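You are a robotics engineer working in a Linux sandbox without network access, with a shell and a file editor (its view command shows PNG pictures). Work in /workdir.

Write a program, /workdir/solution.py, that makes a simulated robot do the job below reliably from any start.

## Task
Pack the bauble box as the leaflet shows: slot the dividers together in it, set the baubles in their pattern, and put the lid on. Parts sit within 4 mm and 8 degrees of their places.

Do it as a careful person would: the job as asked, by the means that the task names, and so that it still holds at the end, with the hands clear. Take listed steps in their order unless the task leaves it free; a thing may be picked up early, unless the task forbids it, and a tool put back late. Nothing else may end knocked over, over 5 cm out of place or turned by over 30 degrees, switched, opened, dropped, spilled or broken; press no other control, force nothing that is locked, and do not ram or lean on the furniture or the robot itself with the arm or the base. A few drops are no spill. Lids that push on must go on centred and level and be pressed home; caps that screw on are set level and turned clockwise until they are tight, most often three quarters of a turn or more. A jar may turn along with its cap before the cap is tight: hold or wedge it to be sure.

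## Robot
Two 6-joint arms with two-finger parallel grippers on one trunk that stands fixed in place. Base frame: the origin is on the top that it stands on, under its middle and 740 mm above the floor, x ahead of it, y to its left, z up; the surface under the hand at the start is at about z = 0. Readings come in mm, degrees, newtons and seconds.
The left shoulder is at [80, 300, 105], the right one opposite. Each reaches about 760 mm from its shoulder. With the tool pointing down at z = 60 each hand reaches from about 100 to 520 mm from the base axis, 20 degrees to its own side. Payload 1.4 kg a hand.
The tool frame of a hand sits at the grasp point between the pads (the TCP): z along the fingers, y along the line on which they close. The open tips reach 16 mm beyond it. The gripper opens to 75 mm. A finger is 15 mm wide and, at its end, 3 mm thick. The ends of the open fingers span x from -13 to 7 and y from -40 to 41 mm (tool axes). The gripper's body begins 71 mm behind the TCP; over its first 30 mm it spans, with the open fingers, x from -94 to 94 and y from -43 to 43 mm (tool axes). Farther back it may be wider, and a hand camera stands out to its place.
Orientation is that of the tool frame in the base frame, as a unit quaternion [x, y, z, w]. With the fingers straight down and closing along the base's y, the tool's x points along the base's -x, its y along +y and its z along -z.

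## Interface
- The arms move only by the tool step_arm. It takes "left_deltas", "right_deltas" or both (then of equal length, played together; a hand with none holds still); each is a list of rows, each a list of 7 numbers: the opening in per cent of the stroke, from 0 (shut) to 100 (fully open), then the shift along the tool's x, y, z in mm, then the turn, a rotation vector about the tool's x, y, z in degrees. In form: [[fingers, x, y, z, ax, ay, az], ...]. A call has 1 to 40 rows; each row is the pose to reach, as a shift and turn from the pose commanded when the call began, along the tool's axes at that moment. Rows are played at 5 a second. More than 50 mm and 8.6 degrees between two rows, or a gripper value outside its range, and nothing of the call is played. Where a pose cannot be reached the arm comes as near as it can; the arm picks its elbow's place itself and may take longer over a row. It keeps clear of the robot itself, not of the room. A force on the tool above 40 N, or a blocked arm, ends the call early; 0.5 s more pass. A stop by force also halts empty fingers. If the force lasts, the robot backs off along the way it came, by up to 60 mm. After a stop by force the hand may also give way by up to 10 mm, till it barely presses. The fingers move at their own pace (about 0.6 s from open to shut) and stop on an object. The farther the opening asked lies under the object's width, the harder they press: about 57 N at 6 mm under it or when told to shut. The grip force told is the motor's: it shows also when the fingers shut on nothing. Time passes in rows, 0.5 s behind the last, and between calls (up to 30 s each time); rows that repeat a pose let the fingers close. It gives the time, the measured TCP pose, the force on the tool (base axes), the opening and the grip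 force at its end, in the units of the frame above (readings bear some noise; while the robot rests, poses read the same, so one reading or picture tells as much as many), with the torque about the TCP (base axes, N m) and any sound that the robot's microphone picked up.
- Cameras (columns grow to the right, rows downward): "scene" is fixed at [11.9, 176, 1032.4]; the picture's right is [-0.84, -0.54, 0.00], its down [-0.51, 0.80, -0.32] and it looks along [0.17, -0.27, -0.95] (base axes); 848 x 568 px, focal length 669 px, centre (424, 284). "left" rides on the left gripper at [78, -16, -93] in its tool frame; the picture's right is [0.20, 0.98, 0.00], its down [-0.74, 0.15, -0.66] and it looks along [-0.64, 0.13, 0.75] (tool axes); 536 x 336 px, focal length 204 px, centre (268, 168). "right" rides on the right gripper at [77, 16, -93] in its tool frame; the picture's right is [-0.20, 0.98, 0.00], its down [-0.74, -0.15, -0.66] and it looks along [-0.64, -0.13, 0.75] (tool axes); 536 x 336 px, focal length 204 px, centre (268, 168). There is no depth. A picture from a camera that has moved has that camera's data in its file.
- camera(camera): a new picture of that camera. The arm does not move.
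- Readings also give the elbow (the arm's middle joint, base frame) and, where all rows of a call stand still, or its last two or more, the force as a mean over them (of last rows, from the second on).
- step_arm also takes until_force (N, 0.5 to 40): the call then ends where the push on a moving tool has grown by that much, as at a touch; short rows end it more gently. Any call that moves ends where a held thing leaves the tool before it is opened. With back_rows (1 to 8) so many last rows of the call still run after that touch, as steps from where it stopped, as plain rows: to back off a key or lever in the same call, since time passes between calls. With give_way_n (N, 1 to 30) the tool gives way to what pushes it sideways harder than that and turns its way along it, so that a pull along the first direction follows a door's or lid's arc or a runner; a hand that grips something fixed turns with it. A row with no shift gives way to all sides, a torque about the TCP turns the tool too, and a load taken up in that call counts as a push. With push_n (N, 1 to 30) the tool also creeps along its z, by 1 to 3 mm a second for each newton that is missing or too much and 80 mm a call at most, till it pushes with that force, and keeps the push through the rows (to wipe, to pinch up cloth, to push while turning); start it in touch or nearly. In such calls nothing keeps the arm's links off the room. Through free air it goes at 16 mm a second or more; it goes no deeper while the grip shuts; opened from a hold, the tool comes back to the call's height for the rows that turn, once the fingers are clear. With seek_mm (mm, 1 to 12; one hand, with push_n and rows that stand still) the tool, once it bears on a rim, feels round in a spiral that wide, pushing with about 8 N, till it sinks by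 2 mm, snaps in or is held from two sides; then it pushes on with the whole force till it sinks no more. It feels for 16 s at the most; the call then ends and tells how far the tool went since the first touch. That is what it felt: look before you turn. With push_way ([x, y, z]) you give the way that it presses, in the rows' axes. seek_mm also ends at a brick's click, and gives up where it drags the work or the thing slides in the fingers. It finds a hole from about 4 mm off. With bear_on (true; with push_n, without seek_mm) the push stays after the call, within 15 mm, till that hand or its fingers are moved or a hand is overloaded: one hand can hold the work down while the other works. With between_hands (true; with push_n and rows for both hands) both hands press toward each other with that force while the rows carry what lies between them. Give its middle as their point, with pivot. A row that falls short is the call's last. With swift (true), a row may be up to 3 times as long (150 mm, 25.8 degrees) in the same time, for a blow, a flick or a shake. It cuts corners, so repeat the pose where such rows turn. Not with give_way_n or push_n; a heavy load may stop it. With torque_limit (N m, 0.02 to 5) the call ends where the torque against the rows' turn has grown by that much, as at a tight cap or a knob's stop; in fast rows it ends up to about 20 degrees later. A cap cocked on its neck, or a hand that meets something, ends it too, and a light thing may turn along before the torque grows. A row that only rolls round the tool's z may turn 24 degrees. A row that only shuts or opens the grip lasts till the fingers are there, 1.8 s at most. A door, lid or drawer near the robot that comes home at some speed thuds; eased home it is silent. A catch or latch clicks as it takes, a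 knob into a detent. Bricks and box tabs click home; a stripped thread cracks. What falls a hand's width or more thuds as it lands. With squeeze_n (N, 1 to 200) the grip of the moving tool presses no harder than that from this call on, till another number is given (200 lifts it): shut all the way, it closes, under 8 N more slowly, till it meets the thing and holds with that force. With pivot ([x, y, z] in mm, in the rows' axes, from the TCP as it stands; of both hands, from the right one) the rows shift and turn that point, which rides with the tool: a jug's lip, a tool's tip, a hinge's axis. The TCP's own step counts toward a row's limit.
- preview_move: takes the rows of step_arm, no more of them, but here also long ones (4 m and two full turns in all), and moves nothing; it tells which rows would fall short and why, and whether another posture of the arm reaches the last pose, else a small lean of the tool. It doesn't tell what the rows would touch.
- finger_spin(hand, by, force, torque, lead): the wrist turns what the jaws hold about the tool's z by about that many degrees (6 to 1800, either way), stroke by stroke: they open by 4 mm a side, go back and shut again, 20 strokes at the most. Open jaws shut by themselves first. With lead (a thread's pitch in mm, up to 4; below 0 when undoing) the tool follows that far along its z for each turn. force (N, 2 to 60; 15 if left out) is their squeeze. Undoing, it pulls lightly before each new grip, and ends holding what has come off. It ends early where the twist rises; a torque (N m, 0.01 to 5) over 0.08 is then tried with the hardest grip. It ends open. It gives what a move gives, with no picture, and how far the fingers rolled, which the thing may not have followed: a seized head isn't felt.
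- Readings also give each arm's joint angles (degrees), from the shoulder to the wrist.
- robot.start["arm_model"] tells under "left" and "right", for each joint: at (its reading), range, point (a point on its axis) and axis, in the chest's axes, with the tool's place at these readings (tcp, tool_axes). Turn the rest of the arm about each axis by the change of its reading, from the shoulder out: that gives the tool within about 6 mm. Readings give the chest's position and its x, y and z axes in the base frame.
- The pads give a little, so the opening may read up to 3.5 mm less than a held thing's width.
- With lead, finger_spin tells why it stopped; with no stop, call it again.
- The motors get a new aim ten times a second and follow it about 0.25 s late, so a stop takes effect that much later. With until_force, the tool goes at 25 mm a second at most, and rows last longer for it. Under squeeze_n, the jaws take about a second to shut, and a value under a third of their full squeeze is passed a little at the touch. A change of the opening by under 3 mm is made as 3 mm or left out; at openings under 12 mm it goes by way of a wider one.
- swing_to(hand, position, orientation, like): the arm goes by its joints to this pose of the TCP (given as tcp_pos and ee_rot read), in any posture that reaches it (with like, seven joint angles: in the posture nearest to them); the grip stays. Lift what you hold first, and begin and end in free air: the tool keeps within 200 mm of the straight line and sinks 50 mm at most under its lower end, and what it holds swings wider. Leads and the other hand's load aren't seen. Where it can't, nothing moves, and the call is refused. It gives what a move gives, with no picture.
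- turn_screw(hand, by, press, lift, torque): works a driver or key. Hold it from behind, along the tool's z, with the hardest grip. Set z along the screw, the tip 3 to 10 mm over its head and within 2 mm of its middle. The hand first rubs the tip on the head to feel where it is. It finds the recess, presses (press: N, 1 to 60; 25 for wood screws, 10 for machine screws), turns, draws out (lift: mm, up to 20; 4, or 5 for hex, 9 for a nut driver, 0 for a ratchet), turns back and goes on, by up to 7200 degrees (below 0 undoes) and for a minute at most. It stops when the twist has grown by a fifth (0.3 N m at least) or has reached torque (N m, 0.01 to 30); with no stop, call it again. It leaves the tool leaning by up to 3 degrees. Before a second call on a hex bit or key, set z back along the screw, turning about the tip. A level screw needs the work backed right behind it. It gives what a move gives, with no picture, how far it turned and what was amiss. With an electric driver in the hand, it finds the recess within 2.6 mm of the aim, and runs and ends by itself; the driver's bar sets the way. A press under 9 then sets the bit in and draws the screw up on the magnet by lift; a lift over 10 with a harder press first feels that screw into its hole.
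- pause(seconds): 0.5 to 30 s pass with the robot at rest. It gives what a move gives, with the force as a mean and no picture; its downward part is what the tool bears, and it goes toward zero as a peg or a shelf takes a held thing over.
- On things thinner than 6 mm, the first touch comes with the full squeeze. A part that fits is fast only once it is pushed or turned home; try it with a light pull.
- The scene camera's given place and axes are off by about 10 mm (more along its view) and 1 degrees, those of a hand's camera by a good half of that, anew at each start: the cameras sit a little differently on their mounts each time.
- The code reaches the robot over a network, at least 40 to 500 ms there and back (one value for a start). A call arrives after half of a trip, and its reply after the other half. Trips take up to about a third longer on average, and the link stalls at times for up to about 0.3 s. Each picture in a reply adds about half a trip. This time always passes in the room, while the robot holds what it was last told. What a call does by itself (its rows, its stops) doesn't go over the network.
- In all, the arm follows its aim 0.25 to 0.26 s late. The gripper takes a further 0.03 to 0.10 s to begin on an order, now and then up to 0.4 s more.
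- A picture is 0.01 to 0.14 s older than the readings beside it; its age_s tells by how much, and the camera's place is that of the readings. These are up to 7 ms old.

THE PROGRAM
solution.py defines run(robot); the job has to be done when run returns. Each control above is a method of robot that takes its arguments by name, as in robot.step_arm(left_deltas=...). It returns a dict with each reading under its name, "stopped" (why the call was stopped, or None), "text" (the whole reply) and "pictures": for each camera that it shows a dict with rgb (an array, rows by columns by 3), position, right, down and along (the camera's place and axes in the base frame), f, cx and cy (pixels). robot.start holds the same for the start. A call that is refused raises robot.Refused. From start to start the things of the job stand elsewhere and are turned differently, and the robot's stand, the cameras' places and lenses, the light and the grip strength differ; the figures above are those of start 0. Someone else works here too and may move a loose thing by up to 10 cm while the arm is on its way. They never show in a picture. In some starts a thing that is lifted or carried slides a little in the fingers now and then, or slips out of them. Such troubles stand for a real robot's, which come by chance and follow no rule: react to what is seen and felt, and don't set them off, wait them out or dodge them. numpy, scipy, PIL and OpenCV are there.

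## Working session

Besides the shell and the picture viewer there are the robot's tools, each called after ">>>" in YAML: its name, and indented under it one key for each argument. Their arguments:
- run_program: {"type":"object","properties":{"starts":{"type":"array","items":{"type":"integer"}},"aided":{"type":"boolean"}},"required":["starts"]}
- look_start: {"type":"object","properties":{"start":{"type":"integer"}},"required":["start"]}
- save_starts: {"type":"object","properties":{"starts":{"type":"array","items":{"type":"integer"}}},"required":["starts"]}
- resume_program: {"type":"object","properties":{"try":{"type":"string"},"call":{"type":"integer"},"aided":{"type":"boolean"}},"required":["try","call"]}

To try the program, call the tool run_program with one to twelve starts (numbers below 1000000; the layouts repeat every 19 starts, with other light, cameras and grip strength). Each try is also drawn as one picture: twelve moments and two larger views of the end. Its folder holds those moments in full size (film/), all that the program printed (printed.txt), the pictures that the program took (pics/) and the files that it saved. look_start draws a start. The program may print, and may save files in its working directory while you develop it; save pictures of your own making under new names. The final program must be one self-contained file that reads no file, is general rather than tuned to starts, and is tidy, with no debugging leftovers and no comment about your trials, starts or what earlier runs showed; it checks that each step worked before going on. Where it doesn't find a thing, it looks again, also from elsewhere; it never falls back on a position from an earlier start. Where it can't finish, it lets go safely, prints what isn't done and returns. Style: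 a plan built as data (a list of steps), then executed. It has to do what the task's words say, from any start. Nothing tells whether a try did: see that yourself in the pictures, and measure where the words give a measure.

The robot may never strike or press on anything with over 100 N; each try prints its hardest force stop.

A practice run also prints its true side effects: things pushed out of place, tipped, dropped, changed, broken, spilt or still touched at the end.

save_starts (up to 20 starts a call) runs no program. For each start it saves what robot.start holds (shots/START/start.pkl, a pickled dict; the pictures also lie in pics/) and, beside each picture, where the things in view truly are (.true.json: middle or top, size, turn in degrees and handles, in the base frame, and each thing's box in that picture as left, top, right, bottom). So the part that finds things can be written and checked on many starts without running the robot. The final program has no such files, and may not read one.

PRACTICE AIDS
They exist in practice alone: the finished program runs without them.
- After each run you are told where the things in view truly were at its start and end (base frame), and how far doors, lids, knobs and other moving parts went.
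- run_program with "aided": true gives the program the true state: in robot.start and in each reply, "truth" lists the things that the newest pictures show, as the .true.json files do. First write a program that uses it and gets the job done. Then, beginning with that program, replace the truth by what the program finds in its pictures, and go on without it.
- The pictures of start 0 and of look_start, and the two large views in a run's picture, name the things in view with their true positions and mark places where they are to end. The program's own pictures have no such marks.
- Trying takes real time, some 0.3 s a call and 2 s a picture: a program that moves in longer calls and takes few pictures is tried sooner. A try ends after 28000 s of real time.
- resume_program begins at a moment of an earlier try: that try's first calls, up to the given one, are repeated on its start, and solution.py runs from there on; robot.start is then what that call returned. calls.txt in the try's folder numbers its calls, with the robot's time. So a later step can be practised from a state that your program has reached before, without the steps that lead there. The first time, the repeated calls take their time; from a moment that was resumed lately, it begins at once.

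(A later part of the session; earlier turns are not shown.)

```bash
cd /workdir && cat src/hands.py src/job.py
```

```text
ROUND_THE_BALL = Jaws(50.0, 46.0, 10, 30.0, 40.0)


class Grasp:
    """An arm's grasp on a part: first as planned, then as held."""

    def __init__(self, arm, thing, pose, jaws, cost):
        self.arm, self.thing, self.jaws, self.cost = arm, thing, jaws, cost
        self.in_hand, self.origin = inverse(pose) @ thing.pose, thing.pose

    def balls(self):
        return np.c_[apply(self.in_hand, self.thing.COVER[:, :3]), self.thing.COVER[:, 3]]

    def holding(self):
        return self.jaws.least < self.arm.opening < self.jaws.most

    def look(self):
        """A picture with the part in the hand, which also tells how it sits there now."""
        view = self.arm.look()
        if not self.holding():
            raise Failure(f"{self.thing.name} has slipped out")
        self.in_hand = self.thing.in_hand(view, self.in_hand)
        view.hide(apply(view.tool @ self.in_hand, self.thing.CORNERS))
        return view


def plan_grasp(world, thing, goal):
    """The best grasp that takes a part from where it is to a goal, or None."""
    (holds, costs), grasps = thing.holds(), []
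    takes, puts = (pose @ thing.SAME[:, None] @ holds for pose in (thing.pose, goal))
    for arm in world.arms.values():
        solids = world.beside(arm, thing)
        total = effort(arm, takes, thing.lift(thing.pose), solids, thing.JAWS.open) + costs + thing.shunned(takes)
        if np.isfinite(total.min()):
            total += effort(arm, puts, thing.lift(goal), solids, thing.JAWS.release).min(axis=0)
            grasps.append(Grasp(arm, thing, takes[np.unravel_index(np.argmin(total), total.shape)], thing.JAWS, total.min()))
    return min((grasp for grasp in grasps if np.isfinite(grasp.cost)), key=lambda grasp: grasp.cost, default=None)


def round_the_ball(world, arm, bauble, centre, opening):
    """Tool poses with the fingers on both sides of a ball, and their costs."""
    heading, pitch = grid(range(0, 360, 10), range(-45, 56, 5))
    turn = hand_turn(heading, pitch)
    poses = frame(turn, centre - turn @ [0.0, 0.0, 9.0])
    return poses, effort(arm, poses, bauble.lift(frame(None, centre)), world.beside(arm, bauble), opening) + (pitch / 30) ** 2


def righting(world, arm, bauble, caps, dimple):
    """For caps given in the tool frame, the best tool pose at a dimple and its cost, with the tilt that is left."""
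    poses, costs = round_the_ball(world, arm, bauble, dimple, ROUND_THE_BALL.release)
    total = costs + 1.5 * np.degrees(np.arccos(np.clip(caps @ poses[:, 2, :3].T, -1, 1)))
    return poses[np.argmin(total, axis=-1)], total.min(axis=-1)


def plan_relay(world, bauble, goal, dimples):
    """A grasp round a bauble, and the dimple to set it into, more upright and in reach for its way to the goal."""
    start, options = bauble.pose, []
    takes = {arm: round_the_ball(world, arm, bauble, bauble.place, ROUND_THE_BALL.open) for arm in world.arms.values()}
    for dimple in dimples:
        bauble.pose = frame(None, dimple)
        onward = plan_grasp(world, bauble, goal)
        bauble.pose = start
        for arm, (poses, costs) in takes.items():
            caps = bauble.axis @ poses[:, :3, :3]
            total = costs + righting(world, arm, bauble, caps, dimple)[1] + 300.0 * ramp(np.abs(caps[:, 1]), 0.55, 1.0)
            total += bauble.shunned(poses) + (onward.cost if onward else 100.0)
            options.append((Grasp(arm, bauble, poses[np.argmin(total)], ROUND_THE_BALL, total.min()), dimple))
    return sorted((option for option in options if np.isfinite(option[0].cost)), key=lambda option: option[0].cost)


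def rise(arm):
    """Lifts a hand straight up until it is above everything, or as far as it can go."""
    balls = arm.balls(arm.opening)
    wanted = ALL_BELOW + 4.0 - (apply(arm.pose, balls[:, :3])[:, 2] - balls[:, 3]).min()
    for height in np.arange(wanted, 2.0, -6.0):
        if arm.margin(arm.chain.solve(arm.above(arm.pose, height))) > 0.0:
            if not arm.line(arm.above(arm.pose, height), pace=10, free=False):
                raise Failure(f"the {arm.side} arm stopped: {arm.stopped}")
            return


def come_down(arm, pose, *stations):
    """Lowers the tool onto a pose, lining it up at these heights above it; false if something is in the way."""
    for height in (*stations, 0.0):
        stage = arm.above(pose, height)
        arm.line(stage, pace=9 if height else 5, free=height > 12.0)
        if arm.pose[2, 3] > stage[2, 3] + 8.0:
            return False
        arm.settle(stage, *((0.8, 2.5, 3) if height else (0.9, 1.5, 2)))
    return np.linalg.norm(arm.pose[:3, 3] - pose[:3, 3]) < 5.5


def pick(world, grasp):
    """Takes a part up, after a last look at it from just above."""
    arm, thing = grasp.arm, grasp.thing
    arm.grip = grasp.jaws.open
    world.go(arm, arm.above(thing.pose @ inverse(grasp.in_hand), thing.lift(thing.pose)))
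    view = arm.look()
    if not thing.refit(world, view) and thing.missing(view, world.around(thing)):
        world.lose(thing)
        raise Failure(f"{thing.name} is gone")
    if np.linalg.norm(thing.place - grasp.origin[:3, 3]) > 8.0 or angle_between(grasp.origin[:3, 2], thing.pose[:3, 2]) > 12.0:
        raise Failure(f"{thing.name} doesn't lie as it did")
    pose = moved(grasp.origin @ inverse(grasp.in_hand), thing.place - grasp.origin[:3, 3])
    thing.tried.append(pose)
    if not come_down(arm, pose, 14.0):
        raise Failure(f"the fingers don't get down to {thing.name}")
    arm.set_grip(0.0, squeeze_n=grasp.jaws.squeeze)
    if not grasp.holding():
        raise Failure(f"the fingers missed {thing.name}")
    grasp.origin, grasp.in_hand = thing.pose, thing.clamped(inverse(arm.pose) @ thing.pose)
    arm.held = grasp
    world.loose.remove(thing)
    thing.tried.pop()
    grasp.look()
    arm.line(arm.above(arm.pose, thing.lift(thing.pose)), pace=10, free=False)
    if not grasp.holding():
        raise Failure(f"{thing.name} has slipped out")


def bring_over(world, grasp, place):
    """Brings a held part above its place in the box, and gives the tool pose that sets it there."""
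    arm, thing = grasp.arm, grasp.thing
    for _ in range(5):
        goal = world.box @ place
        puts = goal @ thing.SAME @ inverse(grasp.in_hand)
        costs = effort(arm, puts, thing.lift(goal), world.beside(arm), grasp.jaws.release)
        if not np.isfinite(costs.min()):
            return None
        way = np.argmin(costs + 0.5 * travel(arm.joints, arm.chain.solve(puts)))
        world.go(arm, arm.above(puts[way], thing.lift(goal)))
        box = world.see_box(grasp.look())
        if box is None:
            world.look_at_box()
            continue
        put = moved(world.box @ place @ thing.SAME[way], box[:3] @ place[:, 3] - (world.box @ place)[:3, 3]) @ inverse(grasp.in_hand)
        if (np.linalg.norm(offset_from(puts[way], put).reshape(2, 3), axis=1) < [4.0, 8.0]).all():
            return put
    raise Failure("the box doesn't keep still under the hand")


def wiggle(arm, pose, radius):
    """Feels round in a small circle, bearing lightly on what is in the way, and goes on down to a pose."""
    middle = moved(pose, max(arm.pose[2, 3] - 5.0 - pose[2, 3], 0.0) * UP)
    arm.line(*[moved(middle, radius * rz(angle)[:, 0]) for angle in range(0, 361, 60)], pose, pace=4, free=False)


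def slide_home(arm, put, free_height, stages, force, slack):
    """Lowers a part that has to find its way in; false if it stays caught above its place."""
    arm.line(arm.above(put, free_height))
    arm.settle(arm.above(put, free_height), 0.6, 2.5, 4)
    for height in stages:
        stage = arm.above(put, height)
        arm.line(stage, pace=4, free=False)
        for radius in (1.5, 2.5, 4.0, None):
            if arm.pose[2, 3] < stage[2, 3] + 4.0:
                break
            if radius is None:
                return False
            wiggle(arm, stage, radius)
    arm.line(put, pace=4, free=False)
    return arm.press(force)[2, 3] < put[2, 3] + slack


def let_go(grasp):
    grasp.arm.set_grip(grasp.jaws.release)
    grasp.arm.held = None
    rise(grasp.arm)


def put_down(world, grasp, pose):
    """Sets a held part down outside the box, with the tool at a pose."""
    arm, thing = grasp.arm, grasp.thing
    world.go(arm, arm.above(pose, thing.lift(pose @ grasp.in_hand)))
    centre = apply(pose, grasp.in_hand[:3, 3])
    grasp.look()
    pose = moved(pose, centre - apply(pose, grasp.in_hand[:3, 3]))
    thing.set_down(arm, pose)
    thing.lay(arm.pose @ grasp.in_hand)
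    world.loose.append(thing)
    let_go(grasp)


def put_back(world, grasp):
    put_down(world, grasp, grasp.origin @ inverse(grasp.in_hand))


class Step:
    """One step of the leaflet: a part, and its place in the box's frame."""

    def __init__(self, kind, colour, where, x, y, z, yaw=0.0):
        self.kind, self.colour, self.place = kind, colour, flat_pose(x, y, z, yaw)
        self.name = f"{colour} {kind.NAME} {where}"


CELLS = 2 * LANE
PLAN = [
    Step(Divider, "red", "in the first guides", 0, -LANE, BOX_FLOOR),
    Step(Divider, "red", "in the second guides", 0, LANE, BOX_FLOOR),
    Step(Divider, "green", "in the first notches", -LANE, 0, BOX_FLOOR, 90),
    Step(Divider, "green", "in the second notches", LANE, 0, BOX_FLOOR, 90),
    Step(Bauble, "silver", "in the middle", 0, 0, IN_BOX),
    Step(Bauble, "gold", "at the first side", CELLS, 0, IN_BOX),
    Step(Bauble, "gold", "at the second side", 0, CELLS, IN_BOX),
    Step(Bauble, "gold", "at the third side", -CELLS, 0, IN_BOX),
    Step(Bauble, "gold", "at the fourth side", 0, -CELLS, IN_BOX),
    Step(Bauble, "red", "in the first corner", CELLS, CELLS, IN_BOX),
    Step(Bauble, "red", "in the second corner", -CELLS, CELLS, IN_BOX),
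    Step(Bauble, "red", "in the third corner", -CELLS, -CELLS, IN_BOX),
    Step(Bauble, "red", "in the fourth corner", CELLS, -CELLS, IN_BOX),
    Step(Lid, "pink", "on the box", 0, 0, LID_SEAT),
]
TRIES = 8


def choose(world, step):
    """A loose part for a step, freshly looked at."""
    for _ in range(6):
        if not world.search(lambda: world.known(step.kind, step.colour)):
            break
        known, goal = world.known(step.kind, step.colour), apply(world.box, step.place[:3, 3])
        strays = [thing for thing in known if world.in_box(thing.place)]
        thing = min(strays or known, key=lambda thing: 1000 * thing.failures + np.linalg.norm(thing.place - goal))
        if world.inspect(thing):
            return thing
    raise Failure(f"no {step.colour} {step.kind.NAME} is to be found")


def relay(world, bauble, goal):
    """Moves a bauble into an empty dimple, turning its cap up on the way; false if there is no such move."""
    others = [thing.place for thing in world.loose if thing is not bauble]
    dimples = [dimple for dimple in world.dimples if all(np.linalg.norm(dimple - place) > 30 for place in others)]
    for grasp, dimple in plan_relay(world, bauble, goal, dimples)[:4]:
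        if np.linalg.norm(dimple - bauble.place) > 10.0:
            dimple = empty_dimple(world.look_at(dimple, (170, 200, 240)), dimple)
        if dimple is not None:
            pick(world, grasp)
            pose, _ = righting(world, grasp.arm, bauble, grasp.in_hand[:3, 2], dimple + 0.5 * UP)
            put_down(world, grasp, moved(pose, dimple + 0.5 * UP - apply(pose, grasp.in_hand[:3, 3])))
            return True
    return False


def fetch(world, step):
    """Gets a step's part into a hand that can also set it in its place."""
    thing = choose(world, step)
    for _ in range(4):
        goal = world.box @ step.place
        grasp = plan_grasp(world, thing, goal)
        if step.kind is Bauble and (grasp is None or thing.tilt > 20.0) and relay(world, thing, goal):
            if not world.inspect(thing):
                break
        elif grasp is not None:
            pick(world, grasp)
            return grasp
        else:
            break
    thing.failures += 1
    raise Failure(f"no hand can take the {step.colour} {step.kind.NAME} to its place")


def deliver(world, step, grasp):
    """Sets a held part in its place, or back where it came from if that can't be done."""
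    unconfirmed = None
    for _ in range(4):
        put = bring_over(world, grasp, step.place)
        if put is None:
            break
        aimed = world.box[:3, 3]
        if step.kind.set_in(grasp.arm, put):
            still = unconfirmed is not None and np.linalg.norm(aimed - unconfirmed) < 6.0
            if still or step.kind is not Divider or world.box_stays(grasp.look()):
                world.packed[step] = grasp.thing
                return let_go(grasp)
            unconfirmed = aimed
        rise(grasp.arm)
    put_back(world, grasp)
    raise Failure("it doesn't go in")


def check(world, step):
    """Looks whether a part sits in its place; if it doesn't, it counts as loose again."""
    world.done.discard(step)
    if not world.packed[step].sits(world, step.place):
        world.loose.append(world.packed.pop(step))
        world.loose[-1].failures += 1
        raise Failure(f"the {step.name} doesn't sit right")
    world.done.add(step)


def do(world, step):
    """Gets a step's part into its place and checks it. Before the box is shut, all baubles are checked again."""
    lodgers = [thing for thing in world.known(step.kind, step.colour) if world.lies_at(thing, step) and not thing.failures]
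    if world.held():
        deliver(world, step, world.held())
    elif lodgers and step not in world.packed:
        world.loose.remove(lodgers[0])
        world.packed[step] = lodgers[0]
    elif step not in world.packed:
        for earlier in PLAN if step.kind is Lid else ():
            if earlier.kind is Bauble:
                check(world, earlier)
        deliver(world, step, fetch(world, step))
    check(world, step)


def next_step(world):
    """The first step that isn't done; but a part in the hand, or one that has fallen into the box, comes first."""
    steps = [step for step in PLAN if step not in world.done]
    for thing in [world.held().thing] if world.held() else [thing for thing in world.loose if world.in_box(thing.place)]:
        own = [step for step in steps if isinstance(thing, step.kind) and step.colour == thing.colour]
        if own and steps[0].kind is own[0].kind and steps[0] not in world.packed:
            return min(own, key=lambda step: not world.lies_at(thing, step))
    return steps[0]


def recover(world, keep_hold):
    """Gets the hands up and away, and looks for what has slipped out of them."""
    for arm in world.arms.values():
        if arm.held:
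            arm.set_grip(0.0)
        if arm.held and not arm.held.holding():
            arm.held.thing.lay(arm.pose @ arm.held.in_hand)
            world.lose(arm.held.thing)
            arm.held, world.disturbed = None, True
        if not arm.held and arm.opening < 16.0:
            arm.set_grip(18.0)
        rise(arm)
    if world.held() and not keep_hold:
        put_back(world, world.held())
    for arm in world.arms.values():
        if not arm.held:
            world.park(arm)
    if world.disturbed:
        world.look_at_box()
        world.search(world.all_known)
        world.disturbed = False


def work(world):
    """Works through the plan; a step that fails is tried again, from a safe posture."""
    failures, in_a_row = collections.Counter(), 0
    while len(world.boards) == 2 and len(world.done) < len(PLAN) and max(failures.values(), default=0) < TRIES:
        step = next_step(world)
        try:
            if in_a_row:
                recover(world, keep_hold=in_a_row % 3 > 0)
                step = next_step(world)
            do(world, step)
            in_a_row = 0
        except (Failure, world.robot.Refused) as trouble:
            print(f"{step.name}: {trouble}")
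            failures[step], in_a_row = failures[step] + 1, in_a_row + 1


def leave(world):
    """Sets down what is still held, and takes the hands away."""
    if world.held():
        put_back(world, world.held())
    for arm in world.arms.values():
        rise(arm)
        world.park(arm)


def run(robot):
    world = World(robot, PLAN)
    for stage in (World.survey, work, leave):
        for _ in range(3):
            try:
                stage(world)
                break
            except (Failure, robot.Refused) as trouble:
                print(trouble)
    undone = [step.name for step in PLAN if step not in world.done]
    print("Not done: " + "; ".join(undone) if undone else "The box is packed.")
```

```bash
cd /workdir && cat src/things.py src/world.py
```

```text
Jaws = collections.namedtuple("Jaws", "open release squeeze least most")


class Thing:
    """A part of the job at the pose where it was last seen. A hold is a tool pose in the part's own frame."""

    HEADROOM = 4.0

    def __init__(self, colour, pose, doubt=0.0):
        self.colour, self.pose, self.doubt, self.failures, self.tried = colour, pose, doubt, 0, []
        self.name = f"the {colour} {self.NAME}"

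    @property
    def place(self):
        return self.pose[:3, 3]

    def merge(self, other):
        """Takes in another sighting of the same part; true if it has moved."""
        shifted = np.linalg.norm(other.place - self.place) > 3.0 + 2.0 * (self.doubt + other.doubt)
        if shifted or other.doubt < 1.3 * self.doubt:
            self.pose, self.doubt = other.pose, other.doubt
        return shifted

    def lay(self, pose):
        self.pose, self.doubt = pose, 3.0

    def lift(self, pose):
        """How far the part has to rise from a pose to pass over everything."""
        return ALL_BELOW + self.HEADROOM - (apply(pose, self.COVER[:, :3])[..., 2] - self.COVER[:, 3]).min(axis=-1)

    def shunned(self, poses):
        """A cost for tool poses that are turned much like those with which it couldn't be taken."""
        return sum(40.0 * ramp(np.sum(poses[..., :3, :3] * old[:3, :3], axis=(-1, -2)), 2.85, 3.0) for old in self.tried)

    def missing(self, view, solids):
        """Whether the picture shows its place without it."""
        spots, eye = apply(self.pose, self.SPOTS), view.pose[:3, 3]
        pixels = view.project(spots)
        sight = view.clear(pixels) & (solids.gaps(np.linspace(spots, eye, 60)[1:]) > 0).all(axis=0)
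        if np.linalg.norm(self.place - eye) > 400 or sight.mean() < 0.6:
            return False
        return sample(cv2.dilate(view.shade(self.colour), np.ones((5, 5), np.uint8)), pixels)[sight].mean() < 0.15

    def sights(self):
        return -UP[None]

    def sure(self):
        return True

    def clamped(self, in_hand):
        return in_hand

    @staticmethod
    def set_down(arm, pose):
        return come_down(arm, pose, 14.0)


class Divider(Thing):
    NAME, JAWS, DISTANCES = "divider", Jaws(30.0, 14.0, 200, 0.6, 6.0), (190, 230, 280)
    SAME = frame(rz([0.0, 180.0]))
    COVER = np.array([[x, 0, z, 6] for x in np.linspace(-63, 63, 7) for z in (6, 34)], float)
    CORNERS = grid((-DIVIDER_HALF, DIVIDER_HALF), (-DIVIDER_THICK, DIVIDER_THICK), (0, DIVIDER_HEIGHT)).T
    SPOTS = grid((-55, -40, -8, 8, 40, 55), (0,), (24, 34)).T

    @classmethod
    def find(cls, world, view, colour):
        return [cls(colour, levelled(fit.place, GROOVE_FLOOR), np.linalg.norm(fit.pose[:3, 3]) / 200)
                for fit in find_dividers(view, colour, world.open_ground(view, cls))]

    @staticmethod
    def solids(pose):
        return [block(pose, (DIVIDER_HALF, DIVIDER_THICK), DIVIDER_HEIGHT)]

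    def sights(self):
        return np.array([unit(side * 0.75 * self.pose[:3, 1] - UP) for side in (-1, 1)])

    def edge_on(self, view):
        return abs(unit(apply(inverse(self.pose), view.pose[:3, 3]))[1]) < 0.3

    def missing(self, view, solids):
        return not self.edge_on(view) and super().missing(view, solids)

    def refit(self, world, view):
        """Measures the part anew in a close picture; false if that fails."""
        if self.edge_on(view):
            return False
        if world.in_box(self.place):
            return self.fit_top(view)
        fit = fit_standing_divider(view, self.pose, self.colour, (5, 3, 2), 5.0)
        if fit is not None:
            self.pose = levelled(fit.place, GROOVE_FLOOR)
        return fit is not None

    def fit_top(self, view):
        """Measures it by its top edge alone, as in the box, where it is free only in height."""
        guess = inverse(view.pose) @ self.pose
        top = [edge for edge in divider_edges(self.colour, 0.0)(guess) if edge.out[2] > 0]
        fit = Fit(view, guess, top, [0.1, 4.0, 0.1, 0.1, 0.1, 8.0], (9, 4, 2), view.covered())
        if fit.support > 0.5:
            self.pose = fit.place
        return fit.support > 0.5

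    @staticmethod
    def holds():
        """Holds by the top edge, and their costs: the camera should have the near end in sight."""
        pitch, along = grid(range(-25, 51, 5), range(-12, 13, 4))
        turn = hand_turn(0 * pitch, pitch)
        holds = frame(turn, np.c_[along, 0 * along, 23 + 0 * along] - turn @ [1.0, 0.0, 16.0])
        near_end = apply(inverse(holds), [-DIVIDER_HALF, 0, 25])[:, 0]
        return holds, np.abs(pitch - 8) / 8 + 5 * ramp(near_end, 58, 72)

    def clamped(self, in_hand):
        """The pads lay a flat part into their own plane."""
        normal = in_hand[:3, 1]
        onto = np.array([0.0, np.sign(normal[1]), 0.0])
        return frame(rot(unit(np.cross(normal, onto)) * angle_between(normal, onto)) @ in_hand[:3, :3],
                     in_hand[:3, 3] * [1, 0, 1])

    def in_hand(self, view, guess):
        """The held part in the tool frame, as the hand's picture has it."""
        self.seen, self.fit = fit_held_divider(view, guess, self.colour, [0.5, 6.0, 0.4, 6.0, 0.4, 3.0])
        slid = self.seen is not None and (np.abs(offset_from(guess, self.seen)[[1, 3, 5]]) > [3.0, 2.5, 4.5]).any()
        return self.clamped(self.seen) if slid and (view.tool @ guess)[2, 3] > BOARD_TOP else guess

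    @staticmethod
    def set_down(arm, pose):
        return slide_home(arm, pose, 16.0, (3.0,), 4.0, 6.0)

    @staticmethod
    def set_in(arm, put):
        return slide_home(arm, put, 55.0, (43.0, 29.0, 10.0), 7.0, 7.0)

    def sits(self, world, place):
        """Whether its top edge runs where it should."""
        ends, earlier = np.outer([-1, 1], [60.0 if self.colour == "red" else LANE, 0, 0]), []
        for _ in range(3):
            self.pose = place
            view, box = world.look_at_box(apply(place, DIVIDER_HEIGHT * UP), (200, 240, 290), self.sights(), earlier)
            earlier.append(view.sight)
            self.pose = box @ place
            if self.fit_top(view) and np.abs(apply(inverse(box @ place) @ self.pose, ends)[:, 2]).max() < 3.5:
                return True
        return False


class Bauble(Thing):
    NAME, JAWS, DISTANCES = "bauble", Jaws(22.0, 18.0, 12, 5.0, 13.0), (150, 175, 200, 240, 290)
    SAME = frame(rz(np.arange(0.0, 360.0, 10.0)))
    COVER = np.array([[0, 0, 0, BALL]], float)
    CORNERS = (BALL + 1) * unit(grid(*[(-1, -0.4, 0.4, 1)] * 3).T)
    SPOTS, UNDER_FINGERS = grid(*[(-7, 7)] * 3).T, 19.8

    def __init__(self, colour, pose, doubt):
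        super().__init__(colour, pose, doubt)
        self.evidence = np.zeros(len(CAP_AXES))

    @classmethod
    def find(cls, world, view, colour):
        return [cls(colour, frame(None, sphere.centre), sphere.doubt / 2)
                for sphere in find_spheres(view, colour, world.open_ground(view, cls)) if world.rested(sphere)]

    @property
    def axis(self):
        return self.pose[:3, 2]

    def merge(self, other):
        turn, shifted = self.pose[:3, :3], super().merge(other)
        self.pose = frame(turn, self.place)
        if shifted:
            self.lay(other.pose)
        return shifted

    def lay(self, pose):
        super().lay(pose)
        self.evidence = np.zeros(len(CAP_AXES))

    @staticmethod
    def solids(pose):
        return [ball(pose[:3, 3], BALL), ball(apply(pose, 19.5 * UP), 6.0)]

    @property
    def tilt(self):
        return angle_between(self.axis, UP)

    def sights(self):
        """From above at first; then toward the cap, which can be placed well only against the ball."""
        return -unit(1.1 * UP + self.axis)[None]

    def refit(self, world, view):
        """Measures its place, and adds to the evidence on where its cap points."""
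        sphere, boxed = Sphere(view, self.place, self.colour, 0.3, hidden=world.hider(view)), world.in_box(self.place)
        self.sound = sphere.sound(ON_TABLE, BOARD_TOP + BALL), round(sphere.sight, 2), round(sphere.support, 2), round(float(sphere.filled), 2)
        if world.rested(sphere):
            self.merge(Bauble(self.colour, frame(None, sphere.centre), sphere.doubt / 2))
        elif boxed and occupant(view, self.place, world.hider(view)) == self.colour:
            sphere.centre = self.place
        else:
            return False
        if not boxed or angle_between(sphere.ray, -UP) < 30.0:
            self.evidence = self.evidence + cap_evidence(sphere, 24.0 if boxed else 34.0, boxed)
        axis = best_axis(self.evidence) if self.evidence.any() else self.axis
        upright = angle_between(axis, UP) < (5.0 if world.rest_height(self.place) == IN_DIMPLE else 15.0)
        self.pose, self.doubt = frame(turn_onto(UP if upright else axis), sphere.centre), sphere.doubt / 2
        return True

    def sure(self):
        return self.evidence.max() > 1.7

    @staticmethod
    def holds():
        """Holds by the cap, with the fingers' corners down on the ball, and their costs."""
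        pitch = np.arange(10.0, 56.0, 5.0)
        back = np.interp(pitch, [10, 22, 35, 45, 55], [4.8, 4.2, 3.2, 2.0, 0.6])
        turn = hand_turn(0 * pitch, pitch)
        holds = frame(turn, np.c_[-back, 0 * back, 17.3 + 0 * back] - turn @ (FINGER_END * [1, 0, 1]))
        return holds, ((pitch - 18) / 9) ** 2

    def in_hand(self, view, guess):
        centre = apply(view.tool, guess[:3, 3])
        sphere = Sphere(view, centre, self.colour, 0.3)
        if sphere.support < 0.5 or sphere.filled < 0.5:
            return guess
        along = (centre - sphere.free) @ sphere.ray * sphere.doubt ** 2 / (sphere.doubt ** 2 + 1.0)
        if view.opening < self.JAWS.most:
            spoke = sphere.free + along * sphere.ray - apply(view.tool, FINGER_END * [1, 0, 1])
            along += 0.3 * np.clip((self.UNDER_FINGERS - np.linalg.norm(spoke)) / max(unit(spoke) @ sphere.ray, 0.4), -3, 3)
        return frame(guess[:3, :3], apply(inverse(view.tool), sphere.free + along * sphere.ray))

    @staticmethod
    def set_in(arm, put):
        return come_down(arm, moved(put, 1.0 * UP), 42.0, 10.0)

    def sits(self, world, place):
        """Whether its cap stands up over the middle of its cell."""
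        evidence, earlier = 0.0, []
        for _ in range(3):
            view, box = world.look_at_box(place[:3, 3], self.DISTANCES, earlier=earlier)
            earlier.append(view.sight)
            self.lay(box @ place)
            sphere = Sphere(view, self.place, self.colour)
            sphere.centre = self.place
            evidence = evidence + cap_evidence(sphere, 16.0, True)
            self.report = angle_between(best_axis(evidence), UP), evidence.max()
            if evidence.max() > 1.5 and CAP_MIDDLE * np.linalg.norm(best_axis(evidence)[:2]) < 3.6:
                return True
        return False


class Lid(Thing):
    NAME, JAWS, DISTANCES = "lid", Jaws(44.0, 36.0, 40, 18.0, 27.0), (220, 260, 310)
    SAME, HEADROOM = frame(rz([0.0, 90.0, 180.0, 270.0])), 38.0
    COVER = np.array([[x, y, 10, 10] for x in np.linspace(-67, 67, 5) for y in np.linspace(-67, 67, 5)], float)
    CORNERS = np.vstack([[KNOB_HEIGHT * UP + KNOB * grid(*[(-1, 1)] * 3).T],
                         apply(SAME, grid((LID_WINDOW, LID_HALF), (-LID_HALF, LID_HALF), (0, LID_TOP)).T),
                         apply(SAME, grid((0, LID_HALF), (-RIBBON, RIBBON), (LID_TOP - 2, LID_TOP)).T)])
    SPOTS = apply(SAME, [[68, y, LID_TOP] for y in (-50, -25, 25, 50)]).reshape(-1, 3)

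    @classmethod
    def find(cls, world, view, colour):
        fit = find_lid(view)
        return [] if fit is None else [cls(colour, fit.place, np.linalg.norm(fit.pose[:3, 3]) / 200)]

    @staticmethod
    def solids(pose):
        return [block(pose, (LID_HALF, LID_HALF), LID_TOP), ball(apply(pose, KNOB_HEIGHT * UP), KNOB)]

    def refit(self, world, view):
        fit = fit_lid(view, self.pose, (4, 4, 6, 10, 10, 6))
        if fit is not None:
            self.pose = fit.place
        return fit is not None

    @staticmethod
    def holds():
        """Holds by the knob, and their costs."""
        heading, pitch = grid(range(0, 90, 10), range(0, 41, 5))
        turn = hand_turn(heading, pitch)
        return frame(turn, KNOB_HEIGHT * UP - turn @ [0.0, 0.0, 8.0]), pitch / 6

    def in_hand(self, view, guess):
        fit = fit_lid(view, view.tool @ guess, (6, 6, 6, 5, 5, 5))
        return guess if fit is None else inverse(view.tool) @ fit.place

    @staticmethod
    def set_in(arm, put):
        return slide_home(arm, put, 22.0, (10.0,), 22.0, 4.0)

    def sits(self, world, place):
        """Whether it lies level, as deep as it goes."""
        self.pose, earlier = world.box @ place, []
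        for _ in range(3):
            view = world.look_at(apply(self.pose, LID_TOP * UP), self.DISTANCES, earlier=earlier)
            earlier.append(view.sight)
            if self.refit(world, view):
                corners = apply(self.pose @ self.SAME, [LID_HALF, LID_HALF, 0.0])[:, 2] - place[2, 3]
                self.report = corners
                return np.abs(corners).max() < 3.5
        return False


PARKED = np.array([-40.0, -15.0, 100.0, 70.0, 90.0, 0.0])
ROBOT_FEET = [rod([0, 0, 0], [-20, 0, 700], 45)] + [rod([60, y, 0], [60, y, 70], 45) for y in (-300, 300)]
ROBOT_FEET += [rod([60, y - 80, 0], [60, y + 80, 0], 50) for y in (-300, 300)]
BOARD_HALF, BOARD_TO_GROOVES = (140.0, 105.0), 96.0
DIMPLES = grid((14, -48, -110), (-64, 0, 64), (IN_DIMPLE,)).T


def bump(place, width):
    """A weight for each cell of the map that falls off around a place."""
    return np.exp(-0.5 * np.sum(((MAP - np.asarray(place)[:2]) / width) ** 2, axis=2))


def levelled(pose, z=0.0):
    return flat_pose(pose[0, 3], pose[1, 3], z, yaw_of(pose))


class World:
    """The arms, and what is known of the things on the table."""

    def __init__(self, robot, parts):
        self.robot, self.calibration, self.parts = robot, Calibration(), parts
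        self.arms = {side: Arm(robot, side) for side in ("left", "right")}
        self.box, self.lanes, self.boards, self.leaflet_foot, self.left_edge = None, 0.0, {}, 450.0, 580.0
        self.loose, self.packed, self.done, self.dimples, self.unread, self.disturbed = [], {}, set(), [], [], False
        self.unseen, self.wood, self.lookouts = bump((300, 50), (170, 380)), np.zeros(MAP.shape[:2]), []
        for arm in self.arms.values():
            arm.fellow = self.arms["left" if arm.side == "right" else "right"]
            self.calibration.enrol(arm)
            self.calibration.see_tips(arm, View(robot.start["pictures"][arm.side]))

    def fixtures(self):
        """The table, the leaflet's slope, the walls behind and beside the table, and the robot's own feet."""
        return [block(frame(None, [300, 0, -100]), (900, 900), 100),
                block(frame(ry(18), [self.leaflet_foot + 10, 100, 0]), (10, 900), 290),
                block(frame(None, [self.leaflet_foot + 290, 0, 0]), (100, 900), 900),
< truncated lines 338-350 >
...d for step, thing in self.packed.items() if thing is not without
                  for solid in thing.solids(self.box @ step.place)]
        return Solids(items)

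    def beside(self, arm, without=None):
        """The same, with the other arm parked."""
        return self.around(without, arm.fellow.solids(PARKED))

    def hider(self, view):
        """A test for the points that the box's walls or its dividers hide in a picture."""
        blocks, back = wall_blocks(), inverse(self.box)
        for step in self.packed:
            if step.kind is Divider:
                corners = apply(step.place, Divider.CORNERS)
                blocks.append([corners.min(axis=0), corners.max(axis=0)])
        return lambda points: shadowed(apply(back, points), apply(back, view.pose[:3, 3]), blocks)

    def in_box(self, place):
        return np.abs(apply(inverse(self.box), place)[:2]).max() < BOX_INNER

    def lies_at(self, thing, step):
        return np.linalg.norm(thing.place - apply(self.box, step.place[:3, 3])) < 15.0

    def held(self):
        """The grasp of the hand that holds a part, if one does."""
        return self.arms["left"].held or self.arms["right"].held

    def rest_height(self, place):
        """How high the centre of a bauble lies that rests at a place."""
        if self.in_box(place):
            return IN_BOX
        if any(np.linalg.norm(dimple[:2] - place[:2]) < 12 for dimple in self.dimples):
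            return IN_DIMPLE
        on_board = any((np.abs(apply(inverse(board), place)[:2]) < BOARD_HALF).all() for board in self.boards.values())
        return BOARD_TOP + BALL if on_board else ON_TABLE

    def park(self, arm):
        if np.abs(arm.joints - PARKED).max() > 5.0:
            arm.go(PARKED, self.overhead(arm))

    def go(self, arm, goal, **options):
        """Takes an arm through free air, with the other one out of its way."""
        self.park(arm.fellow)
        arm.go(goal, self.overhead(arm), **options)

    def look_at(self, target, distances, sights=(-UP,), earlier=(), rays=(15, 24)):
        """Pictures a target along one of the sights, as nearly as may be, and not along the earlier ones."""
        options = []
        for arm in [self.held().arm] if self.held() else self.arms.values():
            solids = Solids(self.fixtures() + [block(frame(), (900, 900), ALL_BELOW)] + arm.fellow.solids(PARKED))
            q, sight, distance = viewpoints(arm, target, solids, distances, rays)
            cost = 0.5 * angle_between(sight[:, None], np.array(sights)).min(axis=1) + 0.15 * distance
            cost += 3.0 * (travel(arm.joints, q) + travel(arm.fellow.joints, PARKED))
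            for old in earlier:
                cost += 1.2 * np.maximum((12.0 if self.box is not None and self.in_box(target) else 32.0) - angle_between(sight, old), 0.0)
            options += [(cost.min(), arm.side, q[np.argmin(cost)])] if len(q) else []
        if not options:
            raise Failure("no camera can get a view of that place")
        _, side, goal = min(options)
        self.go(self.arms[side], goal)
        view = self.arms[side].look()
        view.sight = unit(target - view.pose[:3, 3])
        return view

    def calibrate(self):
        """Learns both arms' errors from views of the box, and gives the views."""
        views = []
        for arm in self.arms.values():
            arm.swing(arm.joints)
        for arm in self.arms.values():
            self.park(arm.fellow)
            done, taken, lost = [], 0, self.box is None
            places = itertools.cycle([(320, 60), (300, 200), (300, -100), (200, 60), (400, 60)])
            for distance in (380, 200, 300, 220, 260, 200, 330, 240, 300, 200, 280, 340):
                target = np.r_[next(places), BOX_HEIGHT] if lost else self.box[:3, 3] + BOX_HEIGHT * UP
                q, sight, _ = viewpoints(arm, target, self.overhead(arm), [380] if lost else [distance, distance + 90], [20])
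                if not len(q):
                    continue
                novelty = np.min([np.linalg.norm((q - old) * [1, 1, 1, 0.7, 1, 0.4], axis=1) for old in done]
                                 + [np.full(len(q), 55.0)], axis=0)
                done.append(q[np.argmax(novelty - 0.6 * angle_between(sight, -UP) - 6.0 * travel(arm.joints, q))])
                self.go(arm, done[-1])
                views.append(arm.look())
                self.calibration.see_tips(arm, views[-1])
                fit = find_box(views[-1], rough=True)
                lost = fit is None and (self.box is None or not lost)
                if fit is not None:
                    taken += self.calibration.see_box(arm, fit)
                    self.box = levelled(arm.pose @ arm.mount @ fit.pose)
                if taken >= (3 if arm.side == "left" else 4):
                    break
            if taken < 2:
                raise Failure(f"the {arm.side} camera didn't find the box")
        for view in views:
            view.tool = view.arm.errors.tool(*view.state)
            view.pose = view.tool @ view.arm.mount
        return views

    def see_box(self, view, anywhere=True):
        """The box as this picture has it, or None; keeps track of its place and of the way that its guides run."""
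        fit = fit_box(view, self.box, False, (10, 5, 3, 2), True) if self.wanted(Divider, "green") == 0 else None
        fit = fit or fit_box(view, self.box, False, (10, 5, 3, 2)) or (find_box(view) if anywhere else None)
        if fit is None:
            return None
        place = fit.place @ frame(rz(90.0 * np.round(wrap(yaw_of(self.box) - yaw_of(fit.place)) / 90.0)))
        if not self.packed:
            (red, seen), (other_red, other_seen) = (lane_redness(view, place @ frame(rz(turn))) for turn in (0, 90))
            self.lanes = min(self.lanes, 1.0) + red / (seen + 10.0) - other_red / (other_seen + 10.0)
            if self.lanes < 0.0:
                place, self.lanes = place @ frame(rz(90)), -self.lanes
        self.box = levelled(place)
        return place

    def box_stays(self, view):
        """Whether a picture from close by still shows the box where it was."""
        fit = fit_box(view, self.box, False, (10, 5, 3, 2))
        return fit is not None and np.linalg.norm(fit.place[:3, 3] - self.box[:3, 3]) < 12.0

    def look_at_box(self, spot=(0.0, 0.0, BOX_HEIGHT), distances=(200, 240, 290), sights=(-UP,), earlier=()):
        """A picture of a spot in the box, and the box as it has it. The sights are given in the box's axes."""
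        earlier, wide = list(earlier), False
        for _ in range(6):
            target = apply(self.box, spot)
            view = self.look_at(target, (330, 390) if wide else distances, sights @ self.box[:3, :3].T, earlier)
            place = self.see_box(view)
            if place is not None and not wide and np.linalg.norm(apply(place, spot) - target) < 25.0:
                self.see_cells(view, place)
                return view, place
            wide, earlier = place is None, earlier + [view.sight] * (place is None)
        raise Failure("the box isn't to be seen")

    def see_cells(self, view, box):
        """Takes note of baubles that have fallen into the box."""
        if self.wanted(Divider, "green") == 0:
            for step in self.parts:
                if step.kind is Bauble and step not in self.packed:
                    centre = apply(box, step.place[:3, 3])
                    colour = occupant(view, centre, self.hider(view))
                    if colour and len(self.known(Bauble, colour)) < self.wanted(Bauble, colour):
                        self.take_in(Bauble(colour, frame(None, centre), 3.0))

    def lose(self, thing):
        """Forgets a part that isn't where it was; it is looked for around there."""
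        self.loose = [other for other in self.loose if other is not thing]
        self.unseen += bump(thing.place, 90.0)

    def wanted(self, kind, colour):
        """How many such parts are still to be packed."""
        return sum(step.kind is kind and step.colour == colour and step not in self.packed for step in self.parts)

    def known(self, kind, colour):
        return [thing for thing in self.loose if isinstance(thing, kind) and thing.colour == colour]

    def open_ground(self, view, kind):
        """The cells of the map on which such a loose part may be looked for in this picture."""
        spots = np.dstack([MAP, np.full(MAP.shape[:2], 24.0)])
        taken = ROBOT_FEET + [block(self.box, (BOX_HALF + 8,) * 2, 60)]
        taken += [ball(apply(lid.pose, 10 * UP), 45.0) for lid in self.known(Lid, "pink")]
        if kind is Bauble:
            taken += [block(thing.pose, (DIVIDER_HALF, 8.0), 60) for thing in self.loose if isinstance(thing, Divider)]
        if len(self.boards) == 2:
            middle = np.mean([board[1, 3] for board in self.boards.values()])
            taken.append(block(frame(None, [self.leaflet_foot + 200, middle, 0]), (200, 270), 60))
        return (Solids(taken).gaps(spots) > 6.0) & (np.linalg.norm(spots - view.pose[:3, 3], axis=2) < 480)

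    def see_table(self, view):
        """Keeps track of how far the table is known to reach, and of where it has been looked over."""
        table, sight = view.from_above(np.float32(view.table), 0.0)
        rows = np.nonzero((cv2.erode(table, np.ones((3, 3), np.uint8)) > 0.9).sum(axis=0) > 15)[0]
        self.left_edge = max([self.left_edge, *MAP[0, rows, 1]])
        distance = np.linalg.norm(np.dstack([MAP, 0 * table]) - view.pose[:3, 3], axis=2)
        self.unseen *= 1.0 - 0.85 * cv2.erode(sight, np.ones((17, 17), np.uint8)) * ramp(-distance, -520, -380)
        wood = view.from_above(view.shade("wood"), BOARD_TOP)[0]
        self.wood = np.maximum(self.wood, cv2.erode(wood, np.ones((3, 3), np.uint8)))

    def note(self, view):
        """Brings what is known of the loose parts up to date with a picture. Baubles wait till the boards are known."""
        other = view.arm.fellow.solids(view.other_joints)
        for thing in self.loose:
            if thing.missing(view, self.around(thing, other)):
                self.lose(thing)
        sorts = dict.fromkeys((step.kind, step.colour) for step in self.parts if step not in self.packed)
        for kind, colour in sorted(sorts, key=lambda sort: sort[0] is Bauble):
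            if kind is Bauble and len(self.boards) < 2:
                self.unread.append(view)
                break
            for thing in kind.find(self, view, colour):
                if Solids(other).gaps(np.linspace(thing.place, view.pose[:3, 3], 20)).min() > 0:
                    self.take_in(thing)
            if kind is Divider and not any(step.colour == colour for step in self.packed):
                self.place_board(colour)

    def take_in(self, thing):
        for old in self.known(type(thing), thing.colour):
            if isinstance(thing, Lid) or np.linalg.norm(old.place - thing.place) < 30.0:
                return old.merge(thing)
        self.loose.append(thing)

    def rested(self, sphere):
        """Sets a sighted bauble down on what lies under it; false if its outline speaks against every such place."""
        heights = np.array([IN_DIMPLE, IN_BOX, ON_TABLE, BOARD_TOP + BALL])
        heights = [z for z in heights if self.rest_height(sphere.at_height(z, 0.0)) == z and sphere.sound(z, z)]
        if heights:
            sphere.centre = sphere.at_height(min(heights, key=lambda z: abs(z - sphere.free[2])))
        return bool(heights) or (sphere.doubt < 2.0 and sphere.sound(ON_TABLE, ALL_BELOW))

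    def place_board(self, colour):
        """Two dividers in their grooves tell where their board and its dimples are; the leaflet stands behind."""
        for first, second in itertools.combinations(self.known(Divider, colour), 2):
            if np.abs(np.abs(apply(inverse(first.pose), second.place)) - [0, 48, 0]).max() < 8:
                yaw = np.mean([wrap(yaw_of(divider.pose) + 90.0, 180.0) for divider in (first, second)])
                middle = flat_pose(*(first.place + second.place)[:2] / 2, 0.0, yaw)
                self.boards[colour] = middle @ frame(None, [-BOARD_TO_GROOVES, 0, 0])
                self.leaflet_foot = max(apply(board, [158.0, 0, 0])[0] for board in self.boards.values())
                if colour == "green":
                    self.dimples = list(apply(self.boards[colour], DIMPLES))

    def inspect(self, thing):
        """Looks closely at a loose part; one that can't be made out there is forgotten."""
        earlier, seen = [], False
        for _ in range(3):
            view = self.look_at(thing.place, thing.DISTANCES, thing.sights(), earlier)
            earlier.append(view.sight)
            self.note(view)
            if thing not in self.loose:
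                return False
            seen = thing.refit(self, view) or seen
            if seen and thing.sure():
                break
        if not seen:
            self.lose(thing)
        return seen

    def search(self, enough, looks=12):
        """Looks over the table, each time where least is known of it, until enough is found."""
        for _ in range(looks):
            if enough():
                break
            for board in self.boards.values():
                self.wood *= (np.abs((MAP - board[:2, 3]) @ board[:2, :2]) > np.add(BOARD_HALF, 25.0)).any(axis=2)
            ground = (MAP[..., 0] < self.leaflet_foot + 20) & (MAP[..., 1] < self.left_edge + 60)
            weight = cv2.GaussianBlur(np.float32((self.unseen + 3.0 * self.wood) * ground), (0, 0), 20.0)
            spot = np.r_[MAP[np.unravel_index(np.argmax(weight), weight.shape)], 20.0]
            earlier = [sight for old, sight in self.lookouts if np.linalg.norm(old - spot) < 130]
            self.unseen *= 1.0 - 0.5 * bump(spot, 70.0)
            self.wood *= 1.0 - 0.5 * bump(spot, 70.0)
            try:
                view = self.look_at(spot, (270, 310, 360), [unit([0.4, 0.0, -1.0])], earlier[-3:], (20, 28))
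            except Failure:
                continue
            self.lookouts.append((spot, view.sight))
            self.see_box(view, anywhere=False)
            self.see_table(view)
            self.note(view)
        return enough()

    def all_known(self):
        return all(len(self.known(step.kind, step.colour)) >= self.wanted(step.kind, step.colour) for step in self.parts)

    def survey(self):
        """Finds the box, then the boards by their dividers, then the other parts."""
        views = self.calibrate()
        self.unseen = bump(self.box[:3, 3] + [40, 0, 0], (170, 330))
        for view in views:
            self.see_box(view)
            self.see_table(view)
            self.note(view)
        self.unseen = np.sqrt(self.unseen * bump(self.box[:3, 3] + [40, 0, 0], (170, 330)))
        if not self.search(lambda: len(self.boards) == 2, 20):
            raise Failure("the dividers aren't to be found")
        while self.unread:
            self.note(self.unread.pop(0))
        self.search(self.all_known, 6)
```

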